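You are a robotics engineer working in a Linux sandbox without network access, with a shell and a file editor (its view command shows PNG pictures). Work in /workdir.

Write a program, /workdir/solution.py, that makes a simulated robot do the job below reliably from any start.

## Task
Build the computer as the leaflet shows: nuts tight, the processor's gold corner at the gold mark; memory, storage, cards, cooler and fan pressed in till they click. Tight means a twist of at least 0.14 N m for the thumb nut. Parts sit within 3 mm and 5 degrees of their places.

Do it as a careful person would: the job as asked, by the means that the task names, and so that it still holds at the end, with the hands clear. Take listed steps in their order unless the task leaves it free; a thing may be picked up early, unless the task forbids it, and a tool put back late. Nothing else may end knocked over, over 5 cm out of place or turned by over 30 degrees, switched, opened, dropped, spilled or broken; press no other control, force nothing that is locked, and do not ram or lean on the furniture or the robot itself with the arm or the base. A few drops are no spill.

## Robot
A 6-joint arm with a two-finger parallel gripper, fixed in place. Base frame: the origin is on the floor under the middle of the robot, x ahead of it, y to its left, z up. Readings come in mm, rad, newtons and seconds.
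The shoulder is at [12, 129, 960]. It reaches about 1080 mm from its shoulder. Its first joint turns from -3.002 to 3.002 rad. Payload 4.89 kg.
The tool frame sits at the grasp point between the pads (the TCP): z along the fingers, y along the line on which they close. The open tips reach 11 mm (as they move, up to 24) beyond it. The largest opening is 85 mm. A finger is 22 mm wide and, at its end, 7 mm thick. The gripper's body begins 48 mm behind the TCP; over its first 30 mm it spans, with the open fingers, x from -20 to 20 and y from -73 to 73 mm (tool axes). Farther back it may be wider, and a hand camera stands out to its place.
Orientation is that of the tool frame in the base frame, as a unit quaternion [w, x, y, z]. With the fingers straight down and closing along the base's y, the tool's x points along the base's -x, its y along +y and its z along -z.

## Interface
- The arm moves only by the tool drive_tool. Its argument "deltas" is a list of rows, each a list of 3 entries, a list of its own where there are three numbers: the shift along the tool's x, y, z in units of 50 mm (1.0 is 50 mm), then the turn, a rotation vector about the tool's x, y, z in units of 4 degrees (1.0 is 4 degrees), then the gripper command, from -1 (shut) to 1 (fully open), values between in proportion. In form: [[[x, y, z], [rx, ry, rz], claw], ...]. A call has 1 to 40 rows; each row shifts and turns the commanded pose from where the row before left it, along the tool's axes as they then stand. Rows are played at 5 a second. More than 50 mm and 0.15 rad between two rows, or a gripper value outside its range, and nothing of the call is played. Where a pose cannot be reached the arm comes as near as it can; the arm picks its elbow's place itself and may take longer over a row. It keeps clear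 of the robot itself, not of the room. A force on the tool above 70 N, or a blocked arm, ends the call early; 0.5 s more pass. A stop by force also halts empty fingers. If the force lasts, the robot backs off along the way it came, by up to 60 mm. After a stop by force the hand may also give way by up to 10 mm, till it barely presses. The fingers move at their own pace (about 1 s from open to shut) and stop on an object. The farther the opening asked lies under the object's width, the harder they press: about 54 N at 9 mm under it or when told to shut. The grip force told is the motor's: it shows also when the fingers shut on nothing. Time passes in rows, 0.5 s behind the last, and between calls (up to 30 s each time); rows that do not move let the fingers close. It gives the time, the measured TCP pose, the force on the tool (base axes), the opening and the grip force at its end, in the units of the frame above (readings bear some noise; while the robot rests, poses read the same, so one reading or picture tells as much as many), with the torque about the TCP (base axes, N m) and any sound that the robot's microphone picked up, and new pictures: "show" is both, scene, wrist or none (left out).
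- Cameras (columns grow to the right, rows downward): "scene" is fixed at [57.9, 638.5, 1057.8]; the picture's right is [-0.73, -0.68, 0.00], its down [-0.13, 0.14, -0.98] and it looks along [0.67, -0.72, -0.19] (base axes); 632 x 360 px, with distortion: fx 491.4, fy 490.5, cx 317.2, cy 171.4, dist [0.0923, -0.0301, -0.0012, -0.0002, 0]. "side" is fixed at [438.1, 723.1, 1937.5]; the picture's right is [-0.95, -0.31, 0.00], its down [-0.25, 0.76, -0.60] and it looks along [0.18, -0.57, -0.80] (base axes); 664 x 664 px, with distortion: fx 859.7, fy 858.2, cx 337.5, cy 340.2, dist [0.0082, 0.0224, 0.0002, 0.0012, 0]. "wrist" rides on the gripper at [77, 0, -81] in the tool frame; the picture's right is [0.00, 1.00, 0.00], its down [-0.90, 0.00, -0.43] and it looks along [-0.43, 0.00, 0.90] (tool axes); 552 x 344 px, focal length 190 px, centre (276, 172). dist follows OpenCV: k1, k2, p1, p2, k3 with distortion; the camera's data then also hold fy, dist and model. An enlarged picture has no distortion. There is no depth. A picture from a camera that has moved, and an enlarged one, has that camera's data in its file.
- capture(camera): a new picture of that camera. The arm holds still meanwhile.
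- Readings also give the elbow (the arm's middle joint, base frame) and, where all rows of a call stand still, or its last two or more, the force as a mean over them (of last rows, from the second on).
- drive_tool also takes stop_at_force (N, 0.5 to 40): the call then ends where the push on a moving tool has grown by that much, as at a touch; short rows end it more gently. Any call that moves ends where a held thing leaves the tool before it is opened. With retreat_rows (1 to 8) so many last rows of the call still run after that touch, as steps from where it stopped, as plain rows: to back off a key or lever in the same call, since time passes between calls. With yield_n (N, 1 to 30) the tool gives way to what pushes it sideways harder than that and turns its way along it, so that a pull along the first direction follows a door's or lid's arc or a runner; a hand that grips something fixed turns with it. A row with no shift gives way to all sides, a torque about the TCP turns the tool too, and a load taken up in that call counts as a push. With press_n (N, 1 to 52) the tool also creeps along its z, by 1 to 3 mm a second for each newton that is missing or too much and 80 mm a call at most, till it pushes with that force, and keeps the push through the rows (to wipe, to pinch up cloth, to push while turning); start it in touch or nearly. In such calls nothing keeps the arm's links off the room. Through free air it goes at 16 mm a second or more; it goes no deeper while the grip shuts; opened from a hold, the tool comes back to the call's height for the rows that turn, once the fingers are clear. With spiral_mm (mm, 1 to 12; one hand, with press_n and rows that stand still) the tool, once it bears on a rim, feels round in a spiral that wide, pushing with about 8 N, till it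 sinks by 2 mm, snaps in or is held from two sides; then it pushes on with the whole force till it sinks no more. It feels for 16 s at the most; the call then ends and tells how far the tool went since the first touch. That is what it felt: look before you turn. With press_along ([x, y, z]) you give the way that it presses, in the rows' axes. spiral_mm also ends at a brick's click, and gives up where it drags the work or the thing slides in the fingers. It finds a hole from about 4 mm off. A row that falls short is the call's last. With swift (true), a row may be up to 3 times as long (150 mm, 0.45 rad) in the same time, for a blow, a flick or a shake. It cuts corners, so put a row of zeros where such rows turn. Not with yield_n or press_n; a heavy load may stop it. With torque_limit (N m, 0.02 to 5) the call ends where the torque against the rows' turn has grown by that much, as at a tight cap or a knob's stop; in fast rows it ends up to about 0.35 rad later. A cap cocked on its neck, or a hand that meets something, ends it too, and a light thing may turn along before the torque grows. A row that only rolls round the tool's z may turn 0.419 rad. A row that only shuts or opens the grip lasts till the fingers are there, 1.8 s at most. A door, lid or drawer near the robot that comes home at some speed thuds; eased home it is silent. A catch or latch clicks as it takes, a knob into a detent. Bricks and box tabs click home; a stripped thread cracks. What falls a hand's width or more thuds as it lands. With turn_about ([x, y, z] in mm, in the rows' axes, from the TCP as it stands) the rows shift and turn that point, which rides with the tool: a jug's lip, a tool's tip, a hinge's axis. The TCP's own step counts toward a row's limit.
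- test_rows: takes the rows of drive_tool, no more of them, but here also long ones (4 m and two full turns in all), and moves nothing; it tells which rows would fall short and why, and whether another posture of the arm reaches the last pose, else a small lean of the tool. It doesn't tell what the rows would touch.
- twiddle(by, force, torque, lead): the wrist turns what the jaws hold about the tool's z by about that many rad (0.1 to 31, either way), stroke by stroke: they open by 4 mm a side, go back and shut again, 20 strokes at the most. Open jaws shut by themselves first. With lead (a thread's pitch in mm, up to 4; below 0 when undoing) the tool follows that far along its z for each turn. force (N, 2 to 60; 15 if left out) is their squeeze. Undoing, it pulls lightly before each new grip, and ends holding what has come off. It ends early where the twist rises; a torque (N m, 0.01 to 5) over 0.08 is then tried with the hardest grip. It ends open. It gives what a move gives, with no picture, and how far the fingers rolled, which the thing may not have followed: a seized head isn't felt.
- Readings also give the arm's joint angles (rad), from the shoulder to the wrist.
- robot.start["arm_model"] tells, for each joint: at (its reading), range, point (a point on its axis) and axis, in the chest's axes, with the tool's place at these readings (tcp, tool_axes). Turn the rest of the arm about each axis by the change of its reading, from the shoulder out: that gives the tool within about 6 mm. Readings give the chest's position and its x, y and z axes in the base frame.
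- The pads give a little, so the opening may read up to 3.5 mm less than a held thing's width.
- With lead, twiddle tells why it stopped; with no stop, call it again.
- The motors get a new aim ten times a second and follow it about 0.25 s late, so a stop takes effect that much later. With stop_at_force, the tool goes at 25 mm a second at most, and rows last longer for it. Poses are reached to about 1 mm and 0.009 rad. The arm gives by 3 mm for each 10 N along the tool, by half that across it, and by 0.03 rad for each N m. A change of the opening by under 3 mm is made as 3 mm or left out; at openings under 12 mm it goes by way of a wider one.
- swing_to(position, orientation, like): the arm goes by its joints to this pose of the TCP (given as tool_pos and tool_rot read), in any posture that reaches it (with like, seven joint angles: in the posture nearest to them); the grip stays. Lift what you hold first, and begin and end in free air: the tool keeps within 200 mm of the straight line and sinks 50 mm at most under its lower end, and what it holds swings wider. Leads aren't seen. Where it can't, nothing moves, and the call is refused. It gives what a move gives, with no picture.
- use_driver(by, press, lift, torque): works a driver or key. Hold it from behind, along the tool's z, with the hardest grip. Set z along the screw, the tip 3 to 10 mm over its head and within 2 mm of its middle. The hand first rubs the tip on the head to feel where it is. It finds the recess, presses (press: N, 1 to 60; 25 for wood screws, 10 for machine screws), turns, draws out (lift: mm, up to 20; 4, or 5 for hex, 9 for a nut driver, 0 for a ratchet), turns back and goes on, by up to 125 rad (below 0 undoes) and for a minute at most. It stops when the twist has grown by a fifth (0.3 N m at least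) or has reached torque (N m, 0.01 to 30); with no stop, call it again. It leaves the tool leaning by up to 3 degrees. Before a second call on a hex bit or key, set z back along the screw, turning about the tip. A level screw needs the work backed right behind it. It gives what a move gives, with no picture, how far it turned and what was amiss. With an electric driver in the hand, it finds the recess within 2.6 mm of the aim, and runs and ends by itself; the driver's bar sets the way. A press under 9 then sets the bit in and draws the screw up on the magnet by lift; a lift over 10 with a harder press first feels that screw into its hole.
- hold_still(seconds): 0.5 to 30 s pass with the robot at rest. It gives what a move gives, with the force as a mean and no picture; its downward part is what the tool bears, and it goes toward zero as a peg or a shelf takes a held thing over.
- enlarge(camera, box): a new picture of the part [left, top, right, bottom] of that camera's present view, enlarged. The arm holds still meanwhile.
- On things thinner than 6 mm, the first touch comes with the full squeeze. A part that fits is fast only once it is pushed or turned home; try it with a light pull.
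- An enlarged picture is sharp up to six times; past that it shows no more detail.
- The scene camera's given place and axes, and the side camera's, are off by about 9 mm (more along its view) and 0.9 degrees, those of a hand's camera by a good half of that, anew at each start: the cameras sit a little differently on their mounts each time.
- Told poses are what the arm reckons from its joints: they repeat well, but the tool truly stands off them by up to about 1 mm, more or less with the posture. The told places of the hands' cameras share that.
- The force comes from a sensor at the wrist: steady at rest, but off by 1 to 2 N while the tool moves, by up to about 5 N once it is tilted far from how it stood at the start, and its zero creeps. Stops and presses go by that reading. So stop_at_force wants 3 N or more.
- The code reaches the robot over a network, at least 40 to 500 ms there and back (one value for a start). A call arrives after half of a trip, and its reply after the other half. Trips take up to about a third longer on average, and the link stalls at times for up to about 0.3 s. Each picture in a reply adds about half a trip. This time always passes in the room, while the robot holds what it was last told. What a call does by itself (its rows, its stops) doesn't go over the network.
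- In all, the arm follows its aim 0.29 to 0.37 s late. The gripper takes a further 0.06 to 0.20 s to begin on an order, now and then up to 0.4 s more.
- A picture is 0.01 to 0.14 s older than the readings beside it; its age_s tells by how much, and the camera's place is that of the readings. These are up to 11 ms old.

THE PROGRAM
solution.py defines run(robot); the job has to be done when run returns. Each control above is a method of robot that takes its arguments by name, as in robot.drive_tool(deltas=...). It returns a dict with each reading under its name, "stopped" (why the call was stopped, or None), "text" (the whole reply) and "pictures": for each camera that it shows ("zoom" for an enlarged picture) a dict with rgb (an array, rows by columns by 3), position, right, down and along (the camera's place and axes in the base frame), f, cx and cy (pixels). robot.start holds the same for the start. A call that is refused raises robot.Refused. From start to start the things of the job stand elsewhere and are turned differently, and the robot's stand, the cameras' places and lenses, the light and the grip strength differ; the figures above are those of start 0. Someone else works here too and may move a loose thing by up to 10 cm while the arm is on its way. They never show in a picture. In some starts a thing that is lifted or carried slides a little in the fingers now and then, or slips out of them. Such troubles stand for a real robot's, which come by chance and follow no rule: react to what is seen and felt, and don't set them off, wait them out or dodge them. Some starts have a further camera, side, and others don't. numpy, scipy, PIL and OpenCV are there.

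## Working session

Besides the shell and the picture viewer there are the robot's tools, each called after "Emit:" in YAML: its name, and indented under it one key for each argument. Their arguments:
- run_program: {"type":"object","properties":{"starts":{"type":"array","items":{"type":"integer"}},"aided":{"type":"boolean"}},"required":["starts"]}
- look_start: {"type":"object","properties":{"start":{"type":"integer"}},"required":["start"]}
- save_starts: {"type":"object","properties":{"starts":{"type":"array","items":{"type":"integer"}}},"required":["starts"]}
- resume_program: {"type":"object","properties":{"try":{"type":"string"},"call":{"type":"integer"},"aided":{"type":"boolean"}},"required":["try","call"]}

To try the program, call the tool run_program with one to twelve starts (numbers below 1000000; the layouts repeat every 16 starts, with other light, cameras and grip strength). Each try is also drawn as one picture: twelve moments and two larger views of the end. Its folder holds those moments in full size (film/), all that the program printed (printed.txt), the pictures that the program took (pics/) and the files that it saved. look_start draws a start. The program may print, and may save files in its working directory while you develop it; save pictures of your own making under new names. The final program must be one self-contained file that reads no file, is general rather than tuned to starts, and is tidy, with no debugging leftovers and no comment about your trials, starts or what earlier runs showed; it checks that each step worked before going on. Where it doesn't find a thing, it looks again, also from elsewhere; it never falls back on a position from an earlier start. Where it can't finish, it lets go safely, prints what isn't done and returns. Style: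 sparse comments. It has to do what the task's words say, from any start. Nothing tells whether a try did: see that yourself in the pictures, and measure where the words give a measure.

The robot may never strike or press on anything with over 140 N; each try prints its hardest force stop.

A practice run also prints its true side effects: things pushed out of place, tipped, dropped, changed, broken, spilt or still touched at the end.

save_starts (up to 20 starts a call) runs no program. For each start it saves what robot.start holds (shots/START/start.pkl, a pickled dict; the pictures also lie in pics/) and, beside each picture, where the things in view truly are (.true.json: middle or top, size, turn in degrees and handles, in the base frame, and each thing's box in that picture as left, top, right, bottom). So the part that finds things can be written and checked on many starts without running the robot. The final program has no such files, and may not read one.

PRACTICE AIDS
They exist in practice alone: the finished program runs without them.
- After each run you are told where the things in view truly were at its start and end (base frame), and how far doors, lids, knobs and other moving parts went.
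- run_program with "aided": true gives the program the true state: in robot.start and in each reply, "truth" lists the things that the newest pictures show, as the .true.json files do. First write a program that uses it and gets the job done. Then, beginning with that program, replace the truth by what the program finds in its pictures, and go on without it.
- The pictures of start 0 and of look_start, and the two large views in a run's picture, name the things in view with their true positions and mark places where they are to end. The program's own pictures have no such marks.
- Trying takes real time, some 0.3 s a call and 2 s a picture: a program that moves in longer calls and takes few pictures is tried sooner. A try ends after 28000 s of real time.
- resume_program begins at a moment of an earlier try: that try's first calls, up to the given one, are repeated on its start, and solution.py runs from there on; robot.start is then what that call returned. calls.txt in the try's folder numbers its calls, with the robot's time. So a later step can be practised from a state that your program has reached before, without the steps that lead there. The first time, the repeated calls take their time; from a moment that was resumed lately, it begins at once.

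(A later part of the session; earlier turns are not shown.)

```bash
cd /workdir && cat src/g_hands.py
```

```text
# ---------------------------------------------------------------- moving and looking

EMPTY_WAYS = ((125, 0), (165, 0), (165, 70), (220, 40), (220, 140), (300, 220))
LADEN_WAYS = ((25, 0), (45, 0), (65, 0), (90, 0)) + EMPTY_WAYS


class Scout:
    """Moves the hand about the bench and keeps track of what stands where."""

    def __init__(self, robot):
        self.arm, self.bench = Arm(robot), Bench()
        self.held, self.grasp, self.hold, self.scene_known = None, None, None, False

    def load(self, T):
        return np.zeros((0, 5, 3)) if self.held is None else self.held.shape.boxes(T @ self.hold)

    def body(self, T):
        return np.r_[robot_boxes(T, self.arm.opening if self.held is None else self.grasp.width), self.load(T)]

    def cruise(self, A, B):
        """The way across. A held part keeps to a straight line, and with it over the desk."""
        if self.held is None:
            return sweep(A, B, 44)

        def place(T):
            return np.r_[apply(T @ self.hold, self.held.shape.middle)[:2], lowest(self.body(T))]

        path, a, b = sweep(A, B, 24), place(A), place(B)
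        return polyline(A, *[lifted(shift(*(a + (b - a) * k / len(path) - place(T))) @ T) for k, T in enumerate(path, 1)])

    def route(self, goal):
        """Up, across above what is in the way, and down to the goal."""
        start, obstacles, desk = self.arm.aim, self.bench.obstacles(self.held), self.bench.desk
        if gap(start, goal)[0] < 45 and gap(start, goal)[1] < 0.1 and goal[2, 3] > start[2, 3]:
            return between(start, goal)
        ways, step, dwell = (EMPTY_WAYS, 44, 1) if self.held is None else (LADEN_WAYS, 24, 2)
        first, last = (clearance(self.body(T), obstacles) for T in (start, goal))
        best, most = None, -10
        chosen = None, None, -99  # dev
        for height, pull in ways:
            try:
                tops = [lifted(T, max(0, desk + height - lowest(self.body(T)))) for T in (start, goal)]
                ends = [lifted(T, 0, pull) for T in tops]
                across = [ends[0]] * dwell + self.cruise(*ends) + [ends[1]] * dwell
            except Failed:
                continue
            path = polyline(start, tops[0], ends[0], step=step) + across + polyline(ends[1], tops[1], goal, step=step)
            if self.held is None:
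                worst = min(lowest(self.body(T)) for T in across) - desk - 105
            else:
                worst = min(clearance(self.load(T), obstacles) for T in across) - 14
            if worst - height / 100 > most and followable(path):
                wanted = [min(20, first + gap(T, start)[0] / 12, last + gap(T, goal)[0] / 12) - 3 for T in path]
                worst = min(worst, *(clearance(self.body(T), obstacles) - room for T, room in zip(path, wanted)))
                if worst - height / 100 > most:
                    best, most = path, worst - height / 100
                    chosen = height, pull, round(worst, 1)  # dev
                if worst >= 0:
                    break
        say('route', *chosen)  # dev
        if best is None:
            raise Failed('found no free way')
        return best

    def travel(self, goal):
        self.arm.glide(self.route(goal))

    def vantage(self, T):
        """The pose, moved toward the middle of the bench as far as the arm needs to stand free."""
        obstacles, inward = self.bench.obstacles(), apply(self.bench.tray.T, (50, -120, 330)) - T[:3, 3]
        for share in np.linspace(0, 1, 11):
            free = lifted(shift(*inward * share) @ T)
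            if clearance(self.body(free), obstacles) > 15:
                break
        return free

    def find_tray(self):
        bench, arm = self.bench, self.arm
        for way in np.radians((-10, -45, 25, -80, 60)):
            self.travel(turn(Z, way) @ shift(480, 0, 1150) @ hand(0, 25 * DEG))
            overview = arm.look()
            fit = bench.find(bench.tray, [arm.look(2, (u, 135)) for u in (150, 276, 402)])
            if fit is not None and fit.quality() > 0.5:
                bench.tray.T = fit.T
                return overview
        raise Failed('found no tray')

    def round_tray(self):
        """Views of the tray from several sides, which give the camera's true place on the hand."""
        middle, views = apply(self.bench.tray.T, (50, -10, 0)), []
        for spin, lean in ((140, 20), (70, 20), (0, 0), (-90, 20)):
            rotation = turn(Z, bearing(middle)) @ turn(Y, -lean * DEG) @ hand(spin * DEG)
            self.travel(lifted(shift(*middle) @ rotation @ shift(z=-190)))
            views.append(self.arm.look(1.3, (276, 172)))
        return views

    def scan(self):
        """Pictures of the whole desk."""
        tray, views = self.bench.tray.T, []
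        stations = [lifted(shift(*apply(tray, (x, -150, 320))) @ hand(yaw_of(tray) + 90 * DEG, 3 * DEG))
                    for x in (-350, -100, 150, 400)]
        if gap(self.arm.aim, stations[-1])[0] < gap(self.arm.aim, stations[0])[0]:
            stations.reverse()
        for station in stations:
            self.travel(station)
            views += [self.arm.look(2.1, (276, v)) for v in (82, 180)]
        return views

    def place_scene_camera(self):
        """Finds the fixed camera's true place from its view of the work."""
        bench, scene = self.bench, self.arm.scene
        work = bench.board if bench.board.fixed else bench.tray
        view = self.arm.watch(work.shape.corners(work.T), 50)
        scene.balance([view])
        self.scene_known |= register(view, work.shape, work.T, work.middle, 35, bench.others(work))
        scene.mount = view.mount

    def survey(self):
        bench, arm = self.bench, self.arm
        overview = self.find_tray()
        bench.find_leaflet([overview])
        close, views = self.round_tray(), self.scan()
        arm.wrist.balance(views)
        fit = Fit(bench.tray.shape, bench.tray.T, close + views, (20, 20, 5, 0.002, 0.002, 0.05))
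        calibrate(fit, arm.wrist.mount)
        say('tray', as_six(fit.T), 'support', fit.support, 'mount', as_six(arm.wrist.mount))  # dev
        if fit.support < 0.6:
            raise Failed('could not measure the tray')
        bench.tray.T = fit.T
        bench.find_leaflet([overview] + views)
        bench.find_rack(views)
        bench.find_loose(views)
        self.place_scene_camera()

    def look_at(self, part, T, margin=10.0):
        return self.arm.look_at(part.shape.corners(T), margin)

    def circle(self, point, radius, distance=190.0, spins=(100, 0, -100)):
        """Pictures of what lies within radius of the point, from several sides."""
        self.arm.opening, views = FULL_OPEN, []
        for spin in spins:
            rotation = hand(bearing(point) + spin * DEG)
            self.travel(self.vantage(shift(*point) @ rotation @ shift(25, 0, -distance)))
            views.append(self.arm.look_at(np.array([point]), radius))
        return views

    def confirm(self, part, views, span):
        """Refits a part about where it is thought to be; False if it isn't there."""
        level = inv(pose(rotation=part.T[:3, :3]))
        turning = 0.05 if part.fold or part.last is not None else 1e-6
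        leaning = (0.02, 0.02) if part.last is not None else (1e-6, 1e-6)
        fit = Fit(part.shape, part.T, views, (span, span, 1, *leaning, turning), self.bench.others(part), level)
        fit.search((span, span, 0, 0, 0, turning if part.fold else 0), span / 5).refine()
        say('confirm', part.name, as_six(inv(part.T @ level) @ fit.T @ level), 'sup %.2f q %.2f' % (fit.support, fit.quality()), fit.seen)  # dev
        there = fit.quality() > 0.5 or (fit.support > 0.7 and fit.seen > min(100, 0.15 * len(part.shape.points)))
        if there:
            part.T = fit.T
        return there

    def follow(self, thing, riders, views):
        """Moves the riders along if the views show that the thing has been pushed."""
        others = self.bench.others(thing)
        still = Fit(thing.shape, thing.T, views, (1, 1, 1e-3, 1e-6, 1e-6, 0.004), others).refine()
        moved = Fit(thing.shape, thing.T, views, PLANAR, others).search((15, 15, 0, 0, 0, 0.06), 2).refine((1.5, 1, 0.5))
        best = moved if moved.evidence(still) > still.evidence(moved) + 0.2 else still
        distance = np.abs(thing.shape.corners(best.T) - thing.shape.corners(thing.T)).max()
        say('follow', thing.name, as_six(inv(thing.T) @ best.T), 'sup %.2f %.2f' % (still.support, moved.support), best.seen)  # dev
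        if best.seen > 0.25 * len(thing.shape.points) and best.support > 0.55 and distance > 1.2:
            change = best.T @ inv(thing.T)
            for rider in riders:
                rider.T = change @ rider.T

    def review(self, views):
        """Checks the things that these views show, and looks in them for the loose parts that are gone."""
        bench = self.bench
        built = [part for part in bench.parts.values() if part.fixed and part not in (bench.rack, bench.parts['pad'])]
        self.follow(bench.board if bench.board.fixed else bench.tray, built, views)
        if bench.rack.T is None:
            bench.find_rack(views)
        else:
            self.follow(bench.rack, [bench.rack] + [part for part in bench.loose() if part.racked], views)
        for part in bench.loose():
            if part.T is not None:
                shown = max(len(view.outline(part.shape, part.T, bench.others(part))[0]) for view in views)
                if shown > 0.3 * len(part.shape.points) and not self.confirm(part, views, 4):
                    part.forget()
        bench.find_loose(views)

    def look_around(self, point):
        self.review(self.circle(np.r_[point[:2], self.bench.desk], 170, 230, (0,)))

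    def look_for(self, part, places=()):
        """Searches for a missing part, near where it was last and then all over the desk. It may be in one of the places."""
        bench = self.bench
        if part.last is not None:
            middle = np.r_[part.last[:2], bench.desk + 15]
            views = self.circle(middle, 80 + part.radius)
            log('fallen', self, part, views)  # dev
            fit = bench.locate(part, views, bench.seeds(part, views, middle, 90), places)
            if fit is not None and self.examine(part, fit.T, places):
                return self.review(views)
        views = self.scan()
        self.review(views)
        if part.T is None:
            fit = bench.locate(part, views, bench.seeds(part, views, part.last, 220), places)
            if fit is not None:
                self.examine(part, fit.T, places)

    def examine(self, part, T, places=()):
        """Takes a close look at how a part lies that is roughly at T; False if it isn't there."""
        middle = apply(T, part.shape.middle)
        views = self.circle(middle, part.radius + 15, 150)
        log('fallen', self, part, views)  # dev
        fit = self.bench.locate(part, views, [(middle, 6)], [T, *places])
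        if fit is not None:
            part.T, part.last = fit.T, middle
        return fit is not None


# ---------------------------------------------------------------- taking and putting down

class Handler(Scout):
    """Takes, carries and puts down parts."""

    def come_near(self, stance):
        """Brings the open hand in line with the grip, as far back from it as there is room for."""
        self.arm.opening, obstacles = stance.opening, self.bench.obstacles()
        for back in (95, 70, 50, 40):
            ready = stance.tool() @ shift(z=-back)
            if followable([raised(ready, 10), ready]) and clearance(self.body(ready), obstacles) > 8:
                break
        self.travel(ready)

    def advance(self, tool):
        return self.arm.line(tool, step=5, rest=1, stop_at_force=5)

    def approach(self, part, stance):
        """Comes up to the grip with a look from afar and one from near by; False if the part has gone."""
        part.T = stance.T
        self.come_near(stance)
        for back, span in ((30, 5), (6 * stance.grip.feels, 2)):
            if not self.confirm(part, [self.look_at(part, part.T)], span):
                return False
            stance.T = part.T
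            if not self.advance(stance.tool() @ shift(z=-back)):
                return False
        return not stance.grip.feels or self.touch_down(part, stance)

    def touch_down(self, part, stance):
        """Rests the fingertips on what lies under the part, which tells its true height."""
        arm, tool = self.arm, stance.tool()
        sink = TIP_ROOM + 0.3 - tool[2, 2] * (tip_reach(stance.grip.width) - tip_reach(stance.opening))
        touched = not arm.line(raised(tool, 1), raised(tool, -sink - 3), step=2, rest=1, stop_at_force=3)
        early = arm.at[2, 3] - tool[2, 3] + sink
        say('touch_down', touched, round(early, 1))  # dev
        if touched and abs(early) < 2.5:
            part.T = stance.T = raised(part.T, early)
        return early < 2.5

    def close_on(self, part, stance):
        """Shuts the jaws on the part; False if they don't find it there."""
        arm, grip = self.arm, stance.grip
        arm.grip(0)
        if arm.width < 1 or abs(arm.width - grip.width) > 4 + 25 * stance.angle:
            arm.grip(stance.opening)
            return False
        self.held, self.grasp, self.hold = part, grip, inv(arm.at) @ stance.tool() @ inv(grip.T)
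        self.hold[1, 3] = inv(grip.T)[1, 3]
        arm.settled, arm.least_width = 0, max(0.7, 0.6 * grip.width - 3)
        return True

    def take(self, part, stance):
        """Grips the part and lifts it free; False if it wasn't as expected."""
        arm = self.arm
        if not (self.approach(part, stance) and self.close_on(part, stance)):
            self.retreat()
            self.look_around(part.middle)
            return False
        obstacles = self.bench.obstacles(part)
        heights = [h for h in (20, 30, 45) if clearance(self.load(raised(arm.at, h)), obstacles) > 2]
        height = RACK_LIFT if part.racked else min(heights, default=20)
        part.racked = False
        if not arm.line(lifted(arm.aim, height), step=10, rest=2):
            raise Failed('it could not be lifted')
        return True

    def retreat(self):
        self.arm.move(lifted(self.arm.aim @ shift(z=-40)))

    def let_go(self, gape):
        arm = self.arm
        self.held.T = arm.at @ self.hold
        self.held, arm.settled, arm.least_width = None, 0, 0
        arm.grip(self.grasp.width + gape)

    def note_loss(self):
        part, self.held, self.arm.least_width = self.held, None, 0
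        part.T = self.arm.at @ self.hold
        part.forget()

    def refit_held(self, views):
        """Measures how the part sits in the jaws: as before, unless it has clearly slid."""
        part, frame = self.held, self.grasp.T @ self.grasp.pads
        others = [(shape, inv(views[0].tool) @ T) for shape, T in self.bench.others(part)]
        views = [view.from_tool() for view in views]
        fit = Fit(part.shape, self.hold, views, (0.5, 0.7, 0.4, 0.01, 0.008, 0.01), others, frame).refine()
        slid = Fit(part.shape, self.hold, views, (5, 0.7, 5, 0.01, 0.1, 0.01), others, frame)
        slid.T = fit.T
        slid.search((9, 0, 10, 0, 0.2, 0), 1.3).refine((1.5, 1, 0.5, 0.3))
        gain = slid.evidence(fit) - fit.evidence(slid)
        say('held', part.name, *[(as_six(inv(inv(self.grasp.T) @ frame) @ f.T @ frame) * (1, 1, 1, 1e3, 1e3, 1e3)).round(1) for f in (fit, slid)], 'sup %.2f %.2f gain %.2f' % (fit.support, slid.support, gain), [len(h) for h in fit.hits], 'SLID' * int(gain > 0.25))  # dev
        log('held', self, views)  # dev
        self.hold = slid.T if gain > 0.25 else fit.T
        part.T = self.arm.at @ self.hold
        log('truth', self)  # dev

    def bringing(self, goal, rise=0.0):
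        """The tool's pose that holds the part that far above the goal, as straight as the arm's reach allows."""
        for share in np.linspace(0, 1, 5):
            tool = goal @ inv(pose(self.hold[:3, 3], blend(self.hold, inv(self.grasp.T), share)[:3, :3]))
            if followable([raised(tool, rise + 3), tool]):
                break
        return raised(tool, rise)

    def set_down(self, goal):
        """Lowers the held part till it stands, and lets it go."""
        arm, part = self.arm, self.held
        self.travel(lifted(self.bringing(goal, 22)))
        self.refit_held([self.look_at(part, arm.at @ self.hold)])
        arm.move(lifted(self.bringing(goal, 18)))
        arm.line(self.bringing(goal, -12), step=4, rest=1, stop_at_force=4)
        self.let_go(self.grasp.gape)
        part.T = flat(*part.T[:2, 3], goal[2, 3], yaw_of(part.T @ inv(goal))) @ pose(rotation=goal[:3, :3])
        self.retreat()

    def put_away(self):
        """Puts the held part down in the nearest place that its grip allows, or else on what lies below."""
        arm, part = self.arm, self.held
        part.T, obstacles = arm.at @ self.hold, self.bench.obstacles(part)
        for _, _, T in self.bench.stops(part):
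            stance = Place(part, T, obstacles).stance(self.grasp)
            if stance.cost < np.inf:
                return self.set_down(stance.T)
        arm.line(raised(arm.aim, self.bench.desk - lowest(self.body(arm.aim))), step=5, rest=1, stop_at_force=4)
        self.let_go(self.grasp.gape)
        part.forget()
        self.retreat()

    def clear_way(self, part, goal, cost):
        """Moves a loose neighbour aside if that makes the part much easier to take; False if there is none."""
        bench = self.bench
        for other in bench.loose():
            if other is part or other.T is None or other.racked or np.linalg.norm(other.middle - part.middle) > 190:
                continue
            if plan(part, goal, bench.obstacles(part, other), lambda: bench.stops(part))[0] < cost - STOP_COST:
                obstacles, leg = bench.obstacles(other), (np.inf, None, None)
                here = Place(other, other.T, obstacles)
                for extra, _, T in bench.stops(other, part.middle):
                    if extra < leg[0]:
                        place = Place(other, T, obstacles, onward=extra)
                        leg = min(leg, best_leg(here, place, leg[0], here), key=lambda leg: leg[0])
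                if leg[1] is not None:
                    if self.take(other, leg[1]):
                        self.set_down(leg[2].T)
                    return True
        return False

    def fetch(self, part, T, rise, choices):
        """Takes the part, by way of stops if need be; returns which of its like poses at T to aim for."""
        bench = self.bench
        for _ in range(8):
            for missing in bench.loose():
                if missing.T is None:
                    self.look_for(missing, [T] * (missing is part))
            if part.T is None:
                raise Failed('it was not found')
            goal = Place(part, T, bench.obstacles(part), rise, choices)
            cost, start, end, direct = plan(part, goal, goal.obstacles, lambda: bench.stops(part))
            if cost > GOOD_ENOUGH + STOP_COST and self.clear_way(part, goal, cost):
                continue
            if start is None:
                raise Failed('found no way to grip it')
            if self.take(part, start):
                checkpoint(self, 'taken ' + part.name)  # dev
                if direct:
                    return end.T
                self.set_down(end.T)
        raise Failed('it could not be gripped')
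```

```bash
cd /workdir && cat src/h_job.py src/z_dev.py
```

```text
# ---------------------------------------------------------------- the job

PRESSES = (20, 35, 52, 52)
NUT_TORQUE, NUT_RUN, NUT_TRAVEL, TURNING_HEIGHT = 0.22, 39.0, 65.0, 5.5


class Thread:
    """A nut on its stud. Its axis is learnt from where the shut jaws find it."""

    def __init__(self, point, grip, first, last):
        self.point, self.grip, self.first, self.last = point + TURNING_HEIGHT * Z, grip, first, last
        self.weight, self.misses, self.twists, self.turned = 0.3 * np.eye(2), [1.0] * 3, [0.0] * 6, 0.0

    def yaw(self, tool):
        return self.first + 0.25 - (self.first + 0.25 - yaw_of(tool @ inv(self.grip.T))) % (2 * np.pi)

    def tool(self, yaw):
        return flat(*self.point, yaw) @ self.grip.T

    def arc(self, tool, end):
        yaw, step = self.yaw(tool), 0.4 if self.grip.T[2, 2] < -0.999 else 0.13
        path = [self.tool(a) for a in np.linspace(yaw, end, 2 + int(abs(end - yaw) / step))]
        return path[1:] if gap(tool, path[0])[0] < 0.3 and step < 0.2 else between(tool, path[0]) + path[1:]

    def note(self, tool):
        across = unit(tool[:2, 1])
        miss = (apply(tool @ inv(self.grip.T), self.grip.point) - self.point)[:2] @ across
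        self.weight = 0.7 * self.weight + 0.09 * np.eye(2) + np.outer(across, across)
        self.point[:2] += np.linalg.solve(self.weight, across * miss)
        self.misses.append(abs(miss))

    def twist(self, arm, idle):
        """The torque with which the nut resists being tightened."""
        return (arm.torque - idle[1] + cross(arm.at[:3, 3] - self.point, arm.force - idle[0]) / 1000)[2]

    @property
    def tight(self):
        return np.mean(self.twists[-2:]) >= NUT_TORQUE or np.mean(self.twists[-6:]) >= 0.8 * NUT_TORQUE


class Builder(Handler):
    """Puts the parts in their seats. Due is the number of catches that should hold."""

    def __init__(self, robot):
        super().__init__(robot)
        self.seats, self.done, self.due = make_seats(), [], 0

    def goal(self, seat):
        return self.bench.parts[seat.base].T @ seat.T

    def height(self, goal):
        """How far the held part is above its goal."""
        return (self.arm.at @ self.hold)[2, 3] - goal[2, 3]

    def sight(self, seat, part, goal, T):
        """Views of a part at T and of its seat at the goal, and the goal as they show it."""
        arm, base = self.arm, self.bench.parts[seat.base]
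        others, frame = self.bench.others(base, part) + [(part.shape, T)], inv(base.T) @ shift(*goal[:3, 3])
        frame[:3, :3] = np.eye(3)
        points = np.r_[part.shape.corners(goal), part.shape.corners(T)]
        views = [arm.look_at(points, 22)]
        fit = Fit(base.shape, base.T, views[:1], (1, 1, 0.7, 0.002, 0.002, 0.004), others, frame)
        if base is not self.bench.tray:
            fit.search((1.5, 1.5, 0, 0, 0, 0), 0.75)
        fit.refine()
        say('base', base.name, (as_six(inv(base.T @ frame) @ fit.T @ frame) * (1, 1, 1, 1e3, 1e3, 1e3)).round(1), 'sup %.2f' % fit.support, fit.seen)  # dev
        if self.scene_known:
            far = arm.watch(points, 30)
            views += [far] * register(far, base.shape, fit.T, goal[:3, 3], 2, others)
        return views, fit.T @ seat.T @ inv(self.goal(seat)) @ goal

    def line_up(self, seat, goal):
        """Brings the held part just above its guides, and returns the goal as seen from there."""
        arm, part = self.arm, self.held
        aside, rise, seen = shift(*seat.aside * self.goal(seat)[:3, 0]), seat.depth + 16, goal
        self.travel(lifted(aside @ self.bringing(goal, rise)))
        for _ in range(3):
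            before = aside @ self.bringing(seen, rise)
            views, seen = self.sight(seat, part, goal, arm.at @ self.hold)
            self.refit_held(views)
            distance, angle = gap(before, aside @ self.bringing(seen, rise))
            if distance < 2.5 and angle < 0.025:
                break
            arm.move(lifted(aside @ self.bringing(seen, rise)))
        if seat.aside:
            self.advance(aside @ self.bringing(seen, seat.depth + 5))
        arm.move(self.bringing(seen, seat.depth + 4), step=6)
        return seen

    def sink(self, goal, force, idle):
        """Presses the held part down with that force till it goes no deeper."""
        for _ in range(8):
            before = self.height(goal)
            self.arm.press(force, idle)
            if before - self.height(goal) < 1.5 and self.arm.force[2] - idle[2] > 0.6 * force:
                break

    def slide(self, goal, way, idle):
        """Slides the part to and fro on a rim, lightly pressed down, till it drops."""
        arm, moved, level = self.arm, 0, None
        for end in (3, -3, 0):
            while moved != end:
                sense = np.sign(end - moved)
                arm.push(idle[2] + 7, 2, 0.8 * sense * way)
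                moved, level = moved + sense, level or self.height(goal)
                if self.height(goal) < level - 1.2:
                    return
                if end and (idle - arm.force) @ way * sense > 8:
                    break

    def feel_in(self, seat, goal, idle, doubt):
        """Gets a part that has touched down into its guides; False if it stays on their rim."""
        arm = self.arm
        if seat.slot:
            self.sink(goal, 14, idle)
            for way in (goal[:3, 0], goal[:3, 1], goal[:3, 0]):
                if self.height(goal) > seat.inside and arm.caught <= self.due:
                    say('SLIDE at %.1f' % self.height(goal))  # dev
                    arm.press(7, idle)
                    self.slide(goal, way, idle)
                    self.sink(goal, 14, idle)
        elif doubt or self.height(goal) > seat.inside:
            arm.push(idle[2] + 11, 8, spiral_mm=3)
        return self.height(goal) < seat.inside

    def regrip(self, goal, idle):
        """Changes to a grip nearer the part's middle, which presses straighter, while it stands in its guides."""
        arm, part, old = self.arm, self.held, self.grasp
        T, obstacles = arm.at @ self.hold, self.bench.obstacles(part)
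        slid = np.linalg.norm((apply(arm.at, old.pads[:3, 3]) - apply(T, old.point))[:2])
        for grip in usable(part):
            if grip.cost > old.cost + slid / 12 - 1.1:
                return
            if grip.seats and grip.T[:3, 1] @ old.T[:3, 1] > 0.99:
                stance = Stance(grip, pose(T[:3, 3], goal[:3, :3]))
                if strain(stance.tool(), grip.width, grip.width + 5, 5, obstacles) < np.inf:
                    say('REGRIP', old.label, grip.label)  # dev
                    arm.ease(idle)
                    self.let_go(4)
                    arm.move(stance.tool(), step=12)
                    idle[:] = arm.force
                    if not self.close_on(part, stance):
                        part.forget()
                        raise Failed('it was lost in a change of grip')
                    return

    def press_home(self, idle, caught):
        """Presses harder and harder till more catches than that hold."""
        for force in PRESSES:
            if self.arm.caught <= caught:
                self.arm.press(force, idle)
        self.arm.ease(idle)

    def insert(self, seat, goal):
        """Lowers the held part into its guides, feeling for them if it meets their rim, and presses it home."""
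        arm = self.arm
        for attempt in range(4):
            seen = self.line_up(seat, goal)
            idle = arm.force.copy()
            arm.line(self.bringing(seen, -4), step=4, rest=1, stop_at_force=5)
            say('TOUCH', seat.name, 'height %.1f' % self.height(seen))  # dev
            inside = self.feel_in(seat, seen, idle, seat.depth < 3 and (attempt > 0 or not seat.clicks))
            if seat.clicks and inside and arm.caught <= self.due:
                self.regrip(seen, idle)
                self.press_home(idle, self.due)
            arm.ease(idle)
            say('RESULT', seat.name, 'caught', arm.caught - self.due, 'height %.1f' % self.height(seen))  # dev
            if arm.caught > self.due if seat.clicks else inside:
                return seen
            arm.move(raised(arm.aim, seat.depth + 6 - self.height(seen)), step=8)
        raise Failed('it would not go in')

    def reach_for(self, stance):
        """Brings the open jaws round a part that is in its seat."""
        self.come_near(stance)
        if not self.advance(stance.tool()):
            raise Failed('something is in the way')

    def secure(self):
        """Presses the clicked parts home again, the latest first, as long as one has been heard to come loose."""
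        arm = self.arm
        for seat in reversed(self.done):
            if seat.clicks and arm.caught < self.due:
                part = self.bench.parts[seat.name]
                place = Place(part, raised(part.T, 1), self.bench.obstacles(part), 5, self.seating(part))
                stance = min(map(place.stance, place.choices), key=lambda stance: stance.cost + stance.grip.cost)
                if stance.cost < np.inf:
                    self.reach_for(stance)
                    idle, T = arm.force.copy(), part.T
                    if self.close_on(part, stance):
                        self.press_home(idle, arm.caught)
                        self.let_go(5)
                    part.T = T
                    self.retreat()
        if arm.caught < self.due:
            raise Failed('a catch has come loose')

    def seating(self, part):
        return [grip for grip in usable(part) if grip.seats]

    def stroke(self, part, goal):
        """The grip that can turn the nut farthest about its stud, and the yaws where that turn begins and ends."""
        obstacles, best = self.bench.obstacles(part), (0.5, None, 0, 0)
        for grip in self.seating(part):
            first, last_roll = None, 0
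            for yaw in bearing(goal[:3, 3]) + np.arange(3.2, -3.3, -0.2):
                tool = raised(flat(*goal[:3, 3], yaw), TURNING_HEIGHT) @ grip.T
                if strain(tool, grip.width, grip.opening(), 20, obstacles) > 4:
                    first = None
                    continue
                roll = posture(tool)[0][5]
                first, last_roll = yaw if first is None or abs(roll - last_roll) > 1 else first, roll
                if first - yaw > best[0]:
                    best = first - yaw, grip, first, yaw
            if best[0] > 2.5:
                break
        say('STROKE', round(best[0], 1), best[1] and best[1].label)  # dev
        if best[1] is None:
            raise Failed('there is no room to turn it')
        return best[1:]

    def run_down(self, thread, idle):
        """One long stroke with a light grip; True if the nut begins to resist."""
        arm = self.arm
        guard = {} if thread.grip.T[2, 2] < -0.999 else {'stop_at_force': 8}
        for _ in range(6):
            yaw = thread.yaw(arm.aim)
            end = max(thread.last, yaw - (1.6 if max(thread.misses[-3:]) > 0.5 else 7))
            whole = arm.play(thread.arc(arm.aim, end), torque_limit=0.25, **guard)
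            thread.note(arm.at)
            thread.turned += yaw - thread.yaw(arm.at)
            twist = thread.twist(arm, idle)
            say('twist %.2f turned %.1f miss %.1f' % (twist, thread.turned, thread.misses[-1]))  # dev
            if (whole and end == thread.last) or (not whole and twist > 0.09):
                break
        return twist > 0.09 or thread.turned > NUT_RUN

    def snug_up(self, thread, idle):
        """Short turns with the hardest grip; False if the nut turns out to be still free."""
        arm = self.arm
        for k, yaw in enumerate(np.arange(thread.first - 0.12, max(thread.last, thread.first - 2), -0.12)):
            arm.play([thread.tool(yaw)])
            thread.turned += 0.12
            thread.twists.append(thread.twist(arm, idle))
            say('snug %.2f' % thread.twists[-1])  # dev
            if thread.tight or (k > 0 and max(thread.twists[-2:]) < 0.08):
                break
        return max(thread.twists[-2:]) >= 0.08

    def tighten(self, part, thread):
        """Screws the nut down, stroke by stroke, till it is tight."""
        arm, grip, snug, doubts = self.arm, thread.grip, False, 2
        if np.linalg.norm(apply(arm.at, grip.pads[:3, 3]) - thread.point) > 25:
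            self.reach_for(Stance(grip, flat(*thread.point, thread.first)))
        for stroke in range(100):
            arm.opening = grip.opening()
            arm.glide([arm.aim] + thread.arc(arm.aim, thread.first))
            idle = arm.force, arm.torque
            arm.grip(0 if snug else grip.width - 3)
            if arm.width < grip.width - 2.5:
                part.fixed = False
                part.forget()
                raise Failed('it is not on its stud')
            thread.note(arm.at)
            thread.point[2] -= 1.0 * (stroke == 0)
            snug = self.snug_up(thread, idle) if snug else self.run_down(thread, idle)
            thread.point[2] += 1.0 * (stroke == 0)
            if thread.tight and thread.turned < 0.75 * NUT_RUN and doubts:
                thread.point[2] += 1.5
                thread.twists, snug, doubts = [0.0] * 6, False, doubts - 1
            if thread.tight or thread.turned > NUT_TRAVEL:
                break
        say('NUT turned %.1f' % thread.turned, np.round(thread.twists[-4:], 2), (thread.point - part.T[:3, 3]).round(1))  # dev
        arm.grip(grip.opening())
        if not thread.tight:
            raise Failed('it would not get tight')

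    def inspect(self, seat, part):
        """Looks at the part in its seat. If it is seen to lie otherwise, it counts as loose again."""
        goal = part.T
        views, seen = self.sight(seat, part, goal, goal)
        level = inv(pose(rotation=seen[:3, :3]))
        fit = Fit(part.shape, seen, views, (1, 1, 3, 0.03, 0.03, 0.02), self.bench.others(part), level)
        fit.search((1, 1, 5, 0, 0, 0), 1).refine()
        distance, angle = gap(seen, fit.T)
        say('INSPECT', part.name, (as_six(inv(seen @ level) @ fit.T @ level) * (1, 1, 1, 1e3, 1e3, 1e3)).round(1), 'sup %.2f q %.2f' % (fit.support, fit.quality()), [len(h) for h in fit.hits])  # dev
        if fit.support > 0.5 and distance < 2.2 and angle < 0.06:
            if part is self.bench.board:
                part.T = flat(*fit.T[:3, 3], yaw_of(fit.T))
        elif not seat.clicks and part.kind != 'nut' and self.examine(part, goal):
            off = min(np.max(np.divide(gap(goal @ S, part.T), (3, 0.08 if part.fold else 0.3))) for S in part.alike)
            say('EXAMINED', part.name, round(off, 2))  # dev
            if off > 1:
                part.fixed = False
                raise Failed('it is not in its seat')
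            part.T = goal

    def choose(self, part, goal):
        """Makes the nearest of the like loose parts the one for this seat."""
        like = [other for other in self.bench.loose() if other.kind == part.kind and other.T is not None]
        if not part.fold and part in like:
            nearest = min(like, key=lambda other: gap(other.T, goal)[0])
            part.T, part.last, nearest.T, nearest.last = nearest.T, nearest.last, part.T, part.last

    def install(self, seat):
        part, goal = self.bench.parts[seat.name], self.goal(seat)
        stroke = self.stroke(part, goal) if part.kind == 'nut' else None
        if not part.fixed:
            self.choose(part, goal)
            like = self.fetch(part, goal, seat.depth + 16, stroke[:1] if stroke else self.seating(part))
            like = self.goal(seat) @ inv(goal) @ (flat(*goal[:3, 3], stroke[1]) if stroke else like)
            seen = self.insert(seat, like)
            self.let_go(min(5, self.grasp.gape))
            found, part.T, part.fixed = part.T, like, True
            if stroke:
                part.T = pose(np.r_[found[:2, 3], seen[2, 3]])
        if stroke:
            thread = Thread(part.T[:3, 3], *stroke)
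            self.tighten(part, thread)
            part.T = self.goal(seat)
        self.due = max(self.due, self.arm.caught)
        self.retreat()
        self.inspect(seat, part)
        if part is self.bench.board or not self.scene_known:
            self.place_scene_camera()
        if stroke and np.linalg.norm((thread.point - part.T[:3, 3])[:2]) > 2:
            self.look_around(self.bench.board.middle)

    def regroup(self, seat):
        """Gets the hand empty and free after a mishap, and looks at how things stand."""
        arm, part = self.arm, self.bench.parts[seat.name]
        if seat.clicks and arm.caught > self.due:
            if self.held is not None:
                self.let_go(5)
            part.T, part.fixed = self.goal(seat), True
        if self.held is not None:
            self.put_away()
        else:
            if arm.width > max(1, arm.opening + 1):
                arm.grip(arm.width + 5)
            arm.move(lifted(arm.aim @ shift(z=-30), 20))
        if part.T is not None:
            self.look_around(self.goal(seat)[:3, 3])

    def complete(self, seat):
        """Does one step of the leaflet, and sets about it anew after a mishap."""
        for attempt in range(6):
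            try:
                if attempt:
                    self.regroup(seat)
                if seat not in self.done:
                    self.install(seat)
                    self.done.append(seat)
                self.secure()
                checkpoint(self, 'done ' + seat.name)  # dev
                return
            except Failed as error:
                say('MISHAP', seat.name, repr(error))  # dev
                reason = error
                if isinstance(error, Lost):
                    self.note_loss()
                checkpoint(self, 'mishap ' + seat.name)  # dev
        raise Failed(f'{seat.name}: {reason}')

    def withdraw(self):
        """Puts down what is held and takes the hand clear of the work."""
        try:
            if self.held is not None:
                self.put_away()
        except Failed:
            if self.held is not None:
                self.arm.least_width = 0
                self.arm.line(raised(self.arm.aim, -150), step=5, stop_at_force=4)
                self.let_go(6)
        self.arm.line(lifted(self.arm.aim @ shift(z=-30), 120))


def run(robot):
    builder = Builder(robot)
    try:
        builder.survey()
        for seat in builder.seats:
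            builder.complete(seat)
    except Failed as error:
        print('Stopped:', error)
    left = [seat.name for seat in builder.seats if seat not in builder.done]
    print('Not done: ' + ', '.join(left) if left else 'All parts are in place.')
    try:
        builder.withdraw()
    except Failed as error:
        print('The hand could not be withdrawn:', error)


import pickle, time, base64, zlib
_TRUTH=[]; _L=open('log.txt','w'); _N=[0]; _T0=time.time(); _CALLS=[0]; LENSES={}
np.set_printoptions(precision=2,suppress=True,linewidth=200)
def say(*a):
    print(*a,file=_L); _L.flush()
def world(b):
    a=b.arm
    return dict(calls=_CALLS[0],arm={k:getattr(a,k) for k in('aim','at','opening','settled','least_width','caught')},cams={c.name:dict(c.__dict__) for c in (a.wrist,a.scene)},
           parts={n:(p.T,p.fixed,p.last,p.racked) for n,p in b.bench.parts.items()},leaflet=b.bench.scenery[0][1] if b.bench.scenery else None,
           held=b.held and b.held.name,hold=b.hold,grasp=b.grasp and b.grasp.__dict__,scene_known=b.scene_known,due=b.due,done=[s.name for s in b.done])
def log(kind,*a):
    if kind=='play':
        arm,part,opt=a; e=arm.at[:3,3]-part[-1][:3,3]; r=part[-1][:3,:3]@as_six(inv(part[-1])@arm.at)[3:]
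        extra=[l for l in arm.text.split('\n') if l.split(':')[0] not in('time','tool_pos','tool_rot','ft_force','mean force','wrist_torque','width','grip_force','joint angles','elbow','chest position','chest axes','stops so far',"joints allow a turn about the tool's z of")]
        opt={k:round(v,2) for k,v in opt.items() if k!='press_along'}
        say('  #%d %s n%d at %s e %s %s F %s M %s w %.1f g %.0f %s %s'%(_CALLS[0],arm.text.split('\n')[0][6:],len(part)-1,arm.at[:3,3].round(1),e.round(1),(r*1000).round().astype(int),arm.force.round(1),arm.torque,arm.width,arm.grip_force,opt or '',' | '.join(extra).replace("the force on the tool changed by as much as was asked; the commanded pose now lies on the row's line, as far along as the tool got",'touch')))
    elif kind=='look':
        arm,v=a[:2]; v.n=_CALLS[0]
        if _TRUTH: pickle.dump(_TRUTH[0],open('t%03d.pkl'%v.n,'wb'))
        ok,buf=cv2.imencode('.png',v.rgb)
        pickle.dump(dict(png=buf,f=v.f,centre=v.centre,told=v.told,tool=v.tool,width=arm.width,mount=v.mount.copy(),white=v.white.copy(),far=len(a)>2),open('v%03d.pkl'%v.n,'wb'))
        say('  view',v.n,'f %.0f'%v.f,'far'*(len(a)>2))
    elif kind in('held','fallen'):
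        b=a[0]; d=world(b); d['views']=[(v.n,v.mount.copy()) for v in a[-1]]; d['part']=b.held.name if kind=='held' else a[1].name
        pickle.dump(d,open('%s%03d.pkl'%(kind[0],_CALLS[0]),'wb'))
    elif kind=='truth':
        b=a[0]; part=b.held
        if not _TRUTH: return
        c=part.shape.corners(np.eye(4)); mid=(c.min(0)+c.max(0))/2; est=apply(part.T,mid)
        things=[t for t in _TRUTH[0] if 'centre' in t and t['name']=={'nut':'thumb nut'}.get(part.kind,part.kind)]
        if things:
            t=min(things,key=lambda t:np.linalg.norm(t['centre']-est)); R=b.arm.at[:3,:3]
            say('TRUE',part.name,'vs nominal',((t['centre']-apply(b.arm.at@inv(b.grasp.T),mid))@R).round(1),'vs hold',((t['centre']-est)@R).round(1),'tilt',t['tilt'])
    else: say(kind,*a)
class Counting:
    def __init__(self,robot): self._r=robot
    def __getattr__(self,k):
        v=getattr(self._r,k)
        if k in('start','Refused'): return v
        def call(**kw):
            _CALLS[0]+=1
            r=v(**kw)
            if r.get('truth'): _TRUTH[:]=[r['truth']]
            return r
        return call
def checkpoint(b,name):
    pickle.dump(world(b),open('cp%03d.pkl'%_CALLS[0],'wb')); say('== checkpoint',_CALLS[0],name,'cpu %.0f'%time.process_time())
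def unpack(blob):
    d=pickle.loads(zlib.decompress(base64.b64decode(blob)))
    for n,c in d['cams'].items():
        T=c['told']; LENSES[n]=dict(rgb=np.zeros((int(c['size'][1]),int(c['size'][0]),3)),f=c['f'],cx=c['centre'][0],cy=c['centre'][1],dist=c['distortion'],position=T[:3,3],right=T[:3,0],down=T[:3,1],along=T[:3,2])
    return d
def restore(b,d):
    _CALLS[0]=d['calls']
    for k,v in d['arm'].items(): setattr(b.arm,k,v)
    for c in (b.arm.wrist,b.arm.scene): c.__dict__.update(d['cams'][c.name])
    for n,v in d['parts'].items(): p=b.bench.parts[n]; p.T,p.fixed,p.last,p.racked=v
    if d['leaflet'] is not None: b.bench.scenery=[(leaflet_shape(),d['leaflet'])]
    b.scene_known,b.due,b.done=d['scene_known'],d['due'],[s for s in b.seats if s.name in d['done']]
    if d['held']:
        b.held,b.hold=b.bench.parts[d['held']],d['hold']; b.grasp=min(GRIPS[b.held.kind],key=lambda g:np.abs(g.T-d['grasp']['T']).sum())
```

```bash
cd /workdir && cat dev.py mk.sh edit.py exp/common.py exp/all.py; cat exp/mock.py exp/mockall.sh; ls exp runs | head -120; nproc; free -g
```

```text
import pickle, glob, sys, os, time, json
from PIL import Image, ImageDraw
from util import sheet
def log(*a): pass
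def say(*a): pass
def checkpoint(*a): pass
LENSES={}
for f in sorted(glob.glob('/workdir/src/[a-y]_*.py')): exec(compile(open(f).read(),f,'exec'))
np.set_printoptions(precision=2,suppress=True,linewidth=160)
def draw(view,items,k=1,others=(),crop=None):
    im=cv2.resize(view.rgb,None,fx=k,fy=k,interpolation=cv2.INTER_CUBIC); allp=[]
    for i,(s,T) in enumerate(items):
        pts,_=view.outline(s,T,list(others)+[it for j,it in enumerate(items) if j!=i])
        uv=(view.project(apply(T,pts))+0.5)*k-0.5; allp.append(uv)
        for u in uv: cv2.circle(im,tuple(np.round(u*16).astype(int)),12,[(255,0,255),(0,255,255),(255,255,0)][i%3],-1,cv2.LINE_AA,4)
    if crop is not None and len(np.vstack(allp)):
        a=np.vstack(allp); lo=np.maximum(a.min(0)-crop,0).astype(int); hi=(a.max(0)+crop).astype(int); im=im[lo[1]:hi[1],lo[0]:hi[0]]
    return im
def rectify(view,T,x0,x1,y0,y1,s,step=10):
    xs=x0+(np.arange(int((x1-x0)*s))+.5)/s; ys=y1-(np.arange(int((y1-y0)*s))+.5)/s
    Xg,Yg=np.meshgrid(xs,ys); uv=view.project(apply(T,np.stack([Xg,Yg,0*Xg],-1))).astype(np.float32)
    im=Image.fromarray(cv2.remap(view.rgb,uv,None,cv2.INTER_CUBIC)); d=ImageDraw.Draw(im)
    for x in range(int(np.ceil(x0/step))*step,int(x1)+1,step):
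        d.text(((x-x0)*s-6,2),str(x),fill='red')
        for y in range(int(np.ceil(y0/step))*step,int(y1)+1,step): d.rectangle([(x-x0)*s-1,(y1-y)*s-1,(x-x0)*s,(y1-y)*s],fill='red')
    for y in range(int(np.ceil(y0/step))*step,int(y1)+1,step): d.text((2,(y1-y)*s-5),str(y),fill='red')
    return np.array(im)
def tri(obs):
    A=np.zeros((3,3));b=np.zeros(3)
    for v,uv in obs:
        c=v.camera; d=unit(c[:3,:3]@np.r_[(np.array(uv)-v.centre)/v.f,1]); M=np.eye(3)-np.outer(d,d); A+=M; b+=M@c[:3,3]
    return np.linalg.solve(A,b)
def fitdims(build,P,fits,fixed=(),widths=(1.5,1,.6,.4,.25,.2),prior=3.0):
    """build(P)->Shape; fits: list of Fit (each own pose). Optimises dims and poses."""
    P=dict(P); P0=dict(P); keys=[k for k in P if k not in fixed]
    for w in widths:
      for it in range(2):
        s=build(P); D=[]
        for k in keys:
            for e in (1e-4,-1e-4):
                s2=build({**P,k:P[k]+e})
                if len(s2.points)==len(s.points): break
            D.append(((s2.points-s.points)/e,(s2.bulge-s.bulge)/e))
        n=len(keys); N=n+6*len(fits); H=np.zeros((N,N)); g=np.zeros(N)
        for j,f in enumerate(fits):
            f.shape=s
            for v in f.views:
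                eye=apply(inv(f.T),v.camera[:3,3]); side=np.cross(s.tangents,unit(s.points-eye)); side/=np.maximum(np.linalg.norm(side,axis=1),1e-6)[:,None]
                allp=s.points+s.bulge[:,None]*side
                pts,tan=v.outline(s,f.T,f.others)
                if not len(pts): continue
                from scipy.spatial import cKDTree
                idx=cKDTree(np.c_[allp,s.tangents]).query(np.c_[pts,tan])[1]
                uv,nr,sc,off,st=v.edges_near(f.T,pts,tan,3*w+.5)
                miss=off*sc[:,None]; wt=st/(st+6)*np.exp(-.5*(miss/np.maximum(w,.7*sc)[:,None])**2); b=wt.argmax(1); r=np.arange(len(pts)); miss=miss[r,b]; wt=wt[r,b]/.25
                tc=inv(v.camera)@f.T; loc=apply(tc,pts); own=np.c_[nr,-(nr*loc[:,:2]).sum(1)/loc[:,2]]@tc[:3,:3]
                J=np.zeros((len(pts),N))
                for i,(dp,db) in enumerate(D): J[:,i]=((dp[idx]+db[idx,None]*side[idx])*own).sum(1)
                J[:,n+6*j:n+6*j+6]=np.c_[own,np.cross(pts,own)]
                H+=J.T@(J*wt[:,None]); g+=J.T@(miss*wt)
            sl=slice(n+6*j,n+6*j+6); H[sl,sl]+=np.diag(f.slack**-2); g[sl]-=as_six(inv(f.start)@f.T)/f.slack**2
        H[:n,:n]+=np.eye(n)/prior**2; g[:n]-=np.array([P[k]-P0[k] for k in keys])/prior**2
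        d=np.linalg.solve(H,g)
        for i,k in enumerate(keys): P[k]+=d[i]
        for j,f in enumerate(fits): f.T=f.T@nudge(d[n+6*j:n+6*j+6])
    sg=np.sqrt(np.diag(np.linalg.inv(H)))
    print(' '.join('%s=%.2f%s'%(k,P[k],'?' if sg[i]>.3 else '') for i,k in enumerate(keys)))
    for f in fits: f.shape=build(P)
    return P
def B(P,n): return [P[n+k] for k in('x0','x1','y0','y1')]
def mk(**kw):
    P={}
    for n,v in kw.items():
        if np.isscalar(v): P[n]=float(v)
        else:
            for k,x in zip(('x0','x1','y0','y1','z1','z0'),v): P[n+k]=float(x)
    return P
def last(): return sorted(glob.glob('/workdir/runs/*'))[-1]
def loadview(run,n,mount=None,white=None):
    d=pickle.load(open('%s/v%03d.pkl'%(run,n),'rb')); T=d['told']
    scr=robot_screens(d['tool'],d['width']) if d.get('far') else [(hand_shape(round(d['width'])),d['tool'])]
    v=View(dict(rgb=cv2.imdecode(d['png'],1),f=d['f'],cx=d['centre'][0]+.5,cy=d['centre'][1]+.5,position=T[:3,3],right=T[:3,0],down=T[:3,1],along=T[:3,2]),d['tool'],scr,d['mount'] if mount is None else mount,d.get('white',np.ones(3)) if white is None else white); v.n=n
    return v
class Blank: pass
def loadworld(f):
    d=pickle.load(open(f,'rb')); run=os.path.dirname(f)
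    b=Builder.__new__(Builder); b.bench=Bench(); b.arm=Arm.__new__(Arm); b.seats=make_seats(); b.held=b.grasp=b.hold=None
    for k,v in d['arm'].items(): setattr(b.arm,k,v)
    for n,v in d['parts'].items(): p=b.bench.parts[n]; p.T,p.fixed,p.last,p.racked=v
    if d['leaflet'] is not None: b.bench.scenery=[(leaflet_shape(),d['leaflet'])]
    b.scene_known,b.due,b.done=d['scene_known'],d['due'],[s for s in b.seats if s.name in d['done']]
    if d['held']: b.held,b.hold=b.bench.parts[d['held']],d['hold']; b.grasp=min(GRIPS[b.held.kind],key=lambda g:np.abs(g.T-d['grasp']['T']).sum())
    return b,[loadview(run,n,m) for n,m in d.get('views',[])],b.bench.parts.get(d.get('part'))
def truth(s):
    return json.load(open('/workdir/shots/%d/pics/000_side.true.json'%(s%16)))['things']
import re
def cp(s,word,k=0,batch='022'):
    run='runs/%s_start%d'%(batch,s)
    n=[int(l.split()[2]) for l in open(run+'/log.txt') if l.startswith('== checkpoint') and word in l][k]
    d=pickle.load(open(run+'/cp%03d.pkl'%n,'rb')); d['views']=[]; d['part']='tray'; pickle.dump(d,open('/tmp/cp.pkl','wb'))
    return loadworld('/tmp/cp.pkl')[0]
#!/bin/bash
# mk.sh exp.py [checkpoint.pkl] : dev build = src + dev layer + experiment (overrides run); STATE holds the checkpoint
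cat src/[a-z]_*.py > solution.py
if [ -n "$2" ]; then python3 -c "import zlib,base64;print('STATE=%r'%base64.b64encode(zlib.compress(open('$2','rb').read())))" >> solution.py; else echo "STATE=None" >> solution.py; fi
cat exp/common.py $1 >> solution.py; python3 -m py_compile solution.py
def sub(f,*pairs):
    f='/workdir/src/'+f; s=open(f).read()
    for a,b in zip(pairs[::2],pairs[1::2]):
        assert a in s,(f,a); s=s.replace(a,b)
    open(f,'w').write(s)
def cut(f,start,end,new):
    f='/workdir/src/'+f; s=open(f).read(); a=s.index(start); b=s.index(end,a) if end else len(s); open(f,'w').write(s[:a]+new+s[b:])
import traceback
def begin(robot):
    d=unpack(STATE) if STATE else None
    b=Builder(Counting(robot))
    if d: restore(b,d)
    return b,b.arm,b.bench.parts,{s.name:s for s in b.seats}
def attempt(b,seat):
    say('START',seat.name)
    try:
        b.complete(seat); return True
    except Exception as e:
        say('FAILED',seat.name,repr(e)); checkpoint(b,'failed'); print('FAILED',seat.name,repr(e)[:80])
        if not isinstance(e,Failed): say(traceback.format_exc())
        try: b.withdraw()
        except Exception: say(traceback.format_exc())
        b.bench.parts[seat.name].fixed=True; b.due=b.arm.caught
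        return False
def run(robot):
    b,arm,P,S=begin(robot)
    if not STATE: b.survey(); checkpoint(b,'surveyed')
    for s in b.seats:
        if s not in b.done and not attempt(b,s) and s.name in('mainboard',): break
    b.withdraw(); say('END',len(b.done)); print('done',len(b.done))
"""kinematic mock: checks plans, routes and reach without pictures"""
from dev import *
import dev, traceback
from exp.plan_test import bench_from
class Fake:
    class Refused(Exception): pass
    def __init__(s): s.T=pose((444.8,284.7,1085.5))@DOWN; s.w=85.; s.t=0; s.calls=0; s.b=None; s.grabw=0; s.worst=(99,''); s.turned=0; s.tq=0; s.F=0; s.tag=''
    def reply(s,stopped=None,text=''):
        x,y,z,w=Rotation.from_matrix(s.T[:3,:3]).as_quat()
        return dict(tool_rot=[w,x,y,z],tool_pos=s.T[:3,3],width=s.w,text=text,stopped=stopped,ft_force=[0.,0.,s.F],wrist_torque=[0.,0.,s.tq*(s.w<=s.grabw)],grip_force=0)
    def drive_tool(s,deltas,**o):
        s.calls+=1; s.t+=.8; b=s.b; text=''; s.F=o.get('press_n',0)
        assert 1<=len(deltas)<=40
        for d,r,c in deltas:
            d=np.array(d)*50; r=np.array(r)*4*DEG; lim=.419 if np.abs(r[:2]).max()<1e-3 else .15
            if np.linalg.norm(d)>50 or np.linalg.norm(r)>lim: raise s.Refused('row %s %s'%(d,r))
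            A=s.T; s.T=s.T@nudge(np.r_[d,r]); s.t+=.2; want=(c+1)*42.5; s.w=max(want,s.grabw) if want<s.grabw else want
            p=posture(s.T)
            if p is None or abs(p[0][5])>3.05: print('   UNREACH',s.tag,s.T[:3,3].round(),s.T[:3,2].round(2))
            if s.tag.startswith('tighten') and want<s.grabw:
                s.turned-=wrap(yaw_of(s.T@inv(A))); s.tq=max(0,(s.turned-38)*.3)
                if 'torque_limit' in o and s.tq>.25: return s.reply('torque')
            if s.floor is not None and b.held is not None and 'stop_at_force' in o and (s.T@b.hold)[2,3]<s.floor:
                s.T=raised(s.T,s.floor-(s.T@b.hold)[2,3]); return s.reply('touch')
            if p is not None and 'stop_at_force' not in o and 'press_n' not in o and not s.tag.startswith('tighten'):
                c=clearance(robot_boxes(s.T,s.w),b.bench.obstacles(b.held,s.target),5)
                if c<s.worst[0]: s.worst=(round(c,1),s.tag)
        if o.get('press_n',0)>30 and s.clicks: text='heard: snap'; s.clicks=False
        return s.reply(None,text)
class Mock(Builder):
    def __init__(s,bench):
        f=Fake(); f.floor=f.target=None; f.clicks=False; pic=dict(rgb=np.zeros((9,9,3)),f=1,cx=0,cy=0,position=(0,0,0),right=X,down=Y,along=Z)
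        f.start=dict(f.reply(),pictures=dict(wrist=pic,scene=pic)); super().__init__(f); s.f=f; f.b=s; s.bench=bench; s.legs=[]
        s.arm.look_at=lambda *a:None
    def confirm(s,*a): return True
    def review(s,v): pass
    def refit_held(s,v): s.held.T=s.arm.at@s.hold
    def sight(s,seat,part,goal,T): return [],goal
    def inspect(s,*a): pass
    def touch_down(s,part,st): s.arm.line(st.tool(),stop_at_force=3); return True
    def take(s,part,st):
        s.f.tag='take '+part.name; s.f.target=part; s.legs.append((part.name,st.grip.label,round(st.angle/DEG))); return super().take(part,st)
    def close_on(s,part,st): s.f.grabw=st.grip.width; return super().close_on(part,st)
    def set_down(s,goal): s.f.tag='set_down '+s.held.name; s.f.floor=goal[2,3]; super().set_down(goal); s.f.floor=None
    def insert(s,seat,goal):
        s.f.tag='insert '+seat.name; s.f.floor=goal[2,3]+(6 if 'nut' in seat.name else 0); s.f.clicks=seat.clicks; r=super().insert(seat,goal); s.f.floor=None; return r
    def tighten(s,part,th): s.f.tag='tighten '+part.name; s.f.turned=0; super().tighten(part,th); s.f.tq=0
CPS={int(r[-2:])%16:sorted(glob.glob(r+'/cp*.pkl'))[0] for r in glob.glob('/workdir/runs/020_start*')}
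def whole(k):
    b=Mock(bench_from(CPS[k])); t0=time.time()
    def say(*a):
        if a[0] in('MISHAP','REGRIP') or (a[0]=='route' and a[3]<-2): print('  ',*a,b.f.tag)
    dev.say=say
    for s in b.seats:
        try: b.complete(s)
        except Failed as e: print('  FAILED',e); b.withdraw(); b.bench.parts[s.name].fixed=True
    b.withdraw()
    extra=[l[0] for l,m in zip(b.legs,b.legs[1:]) if l[0]==m[0]]+(['PSU moved'] if sum(l[0]=='power supply' for l in b.legs)>1 else [])
    print('layout',k,'time %.0f calls %d cpu %.0f'%(b.f.t,b.f.calls,time.time()-t0),'worst',b.f.worst,extra,flush=True)
for ks in "0,1,2,3,4,5" "6,8,9,12,13,14"; do (python3 - > /tmp/m_$ks.txt 2>&1 <<F
from exp.mock import *
for k in ($ks): whole(k)
F
) & done; wait; cat /tmp/m_*.txt | uniq | cut -c1-200 | head -70
exp:
all.py
common.py
e1.py
e10.py
e2.py
e3.py
e4.py
e5.py
e6.py
e7.py
e8.py
e9.py
inhand.py
mock.py
mockall.sh
plan_test.py
t1.py
t3.py

runs:
002_start0
003_start0
004_start10
005_start10
006_start10
007_start0
007_start1
007_start12
007_start14
007_start2
007_start3
007_start4
007_start5
007_start6
007_start7
007_start8
007_start9
008_start10
008_start12
008_start2
009_start10
010_start10
011_start10
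012_start10
013_start10
014_start10
015_start10
016_start10
017_start10
018_start10
019_start10
020_start16
020_start17
020_start18
020_start19
020_start20
020_start21
020_start22
020_start24
020_start25
020_start28
020_start29
020_start30
021_start18
022_start32
022_start34
022_start36
022_start37
022_start38
022_start39
022_start41
022_start42
022_start43
022_start44
022_start45
022_start47
2
               total        used        free      shared  buff/cache   available
Mem:               3           0           3           0           0           3
Swap:              0           0           0
```

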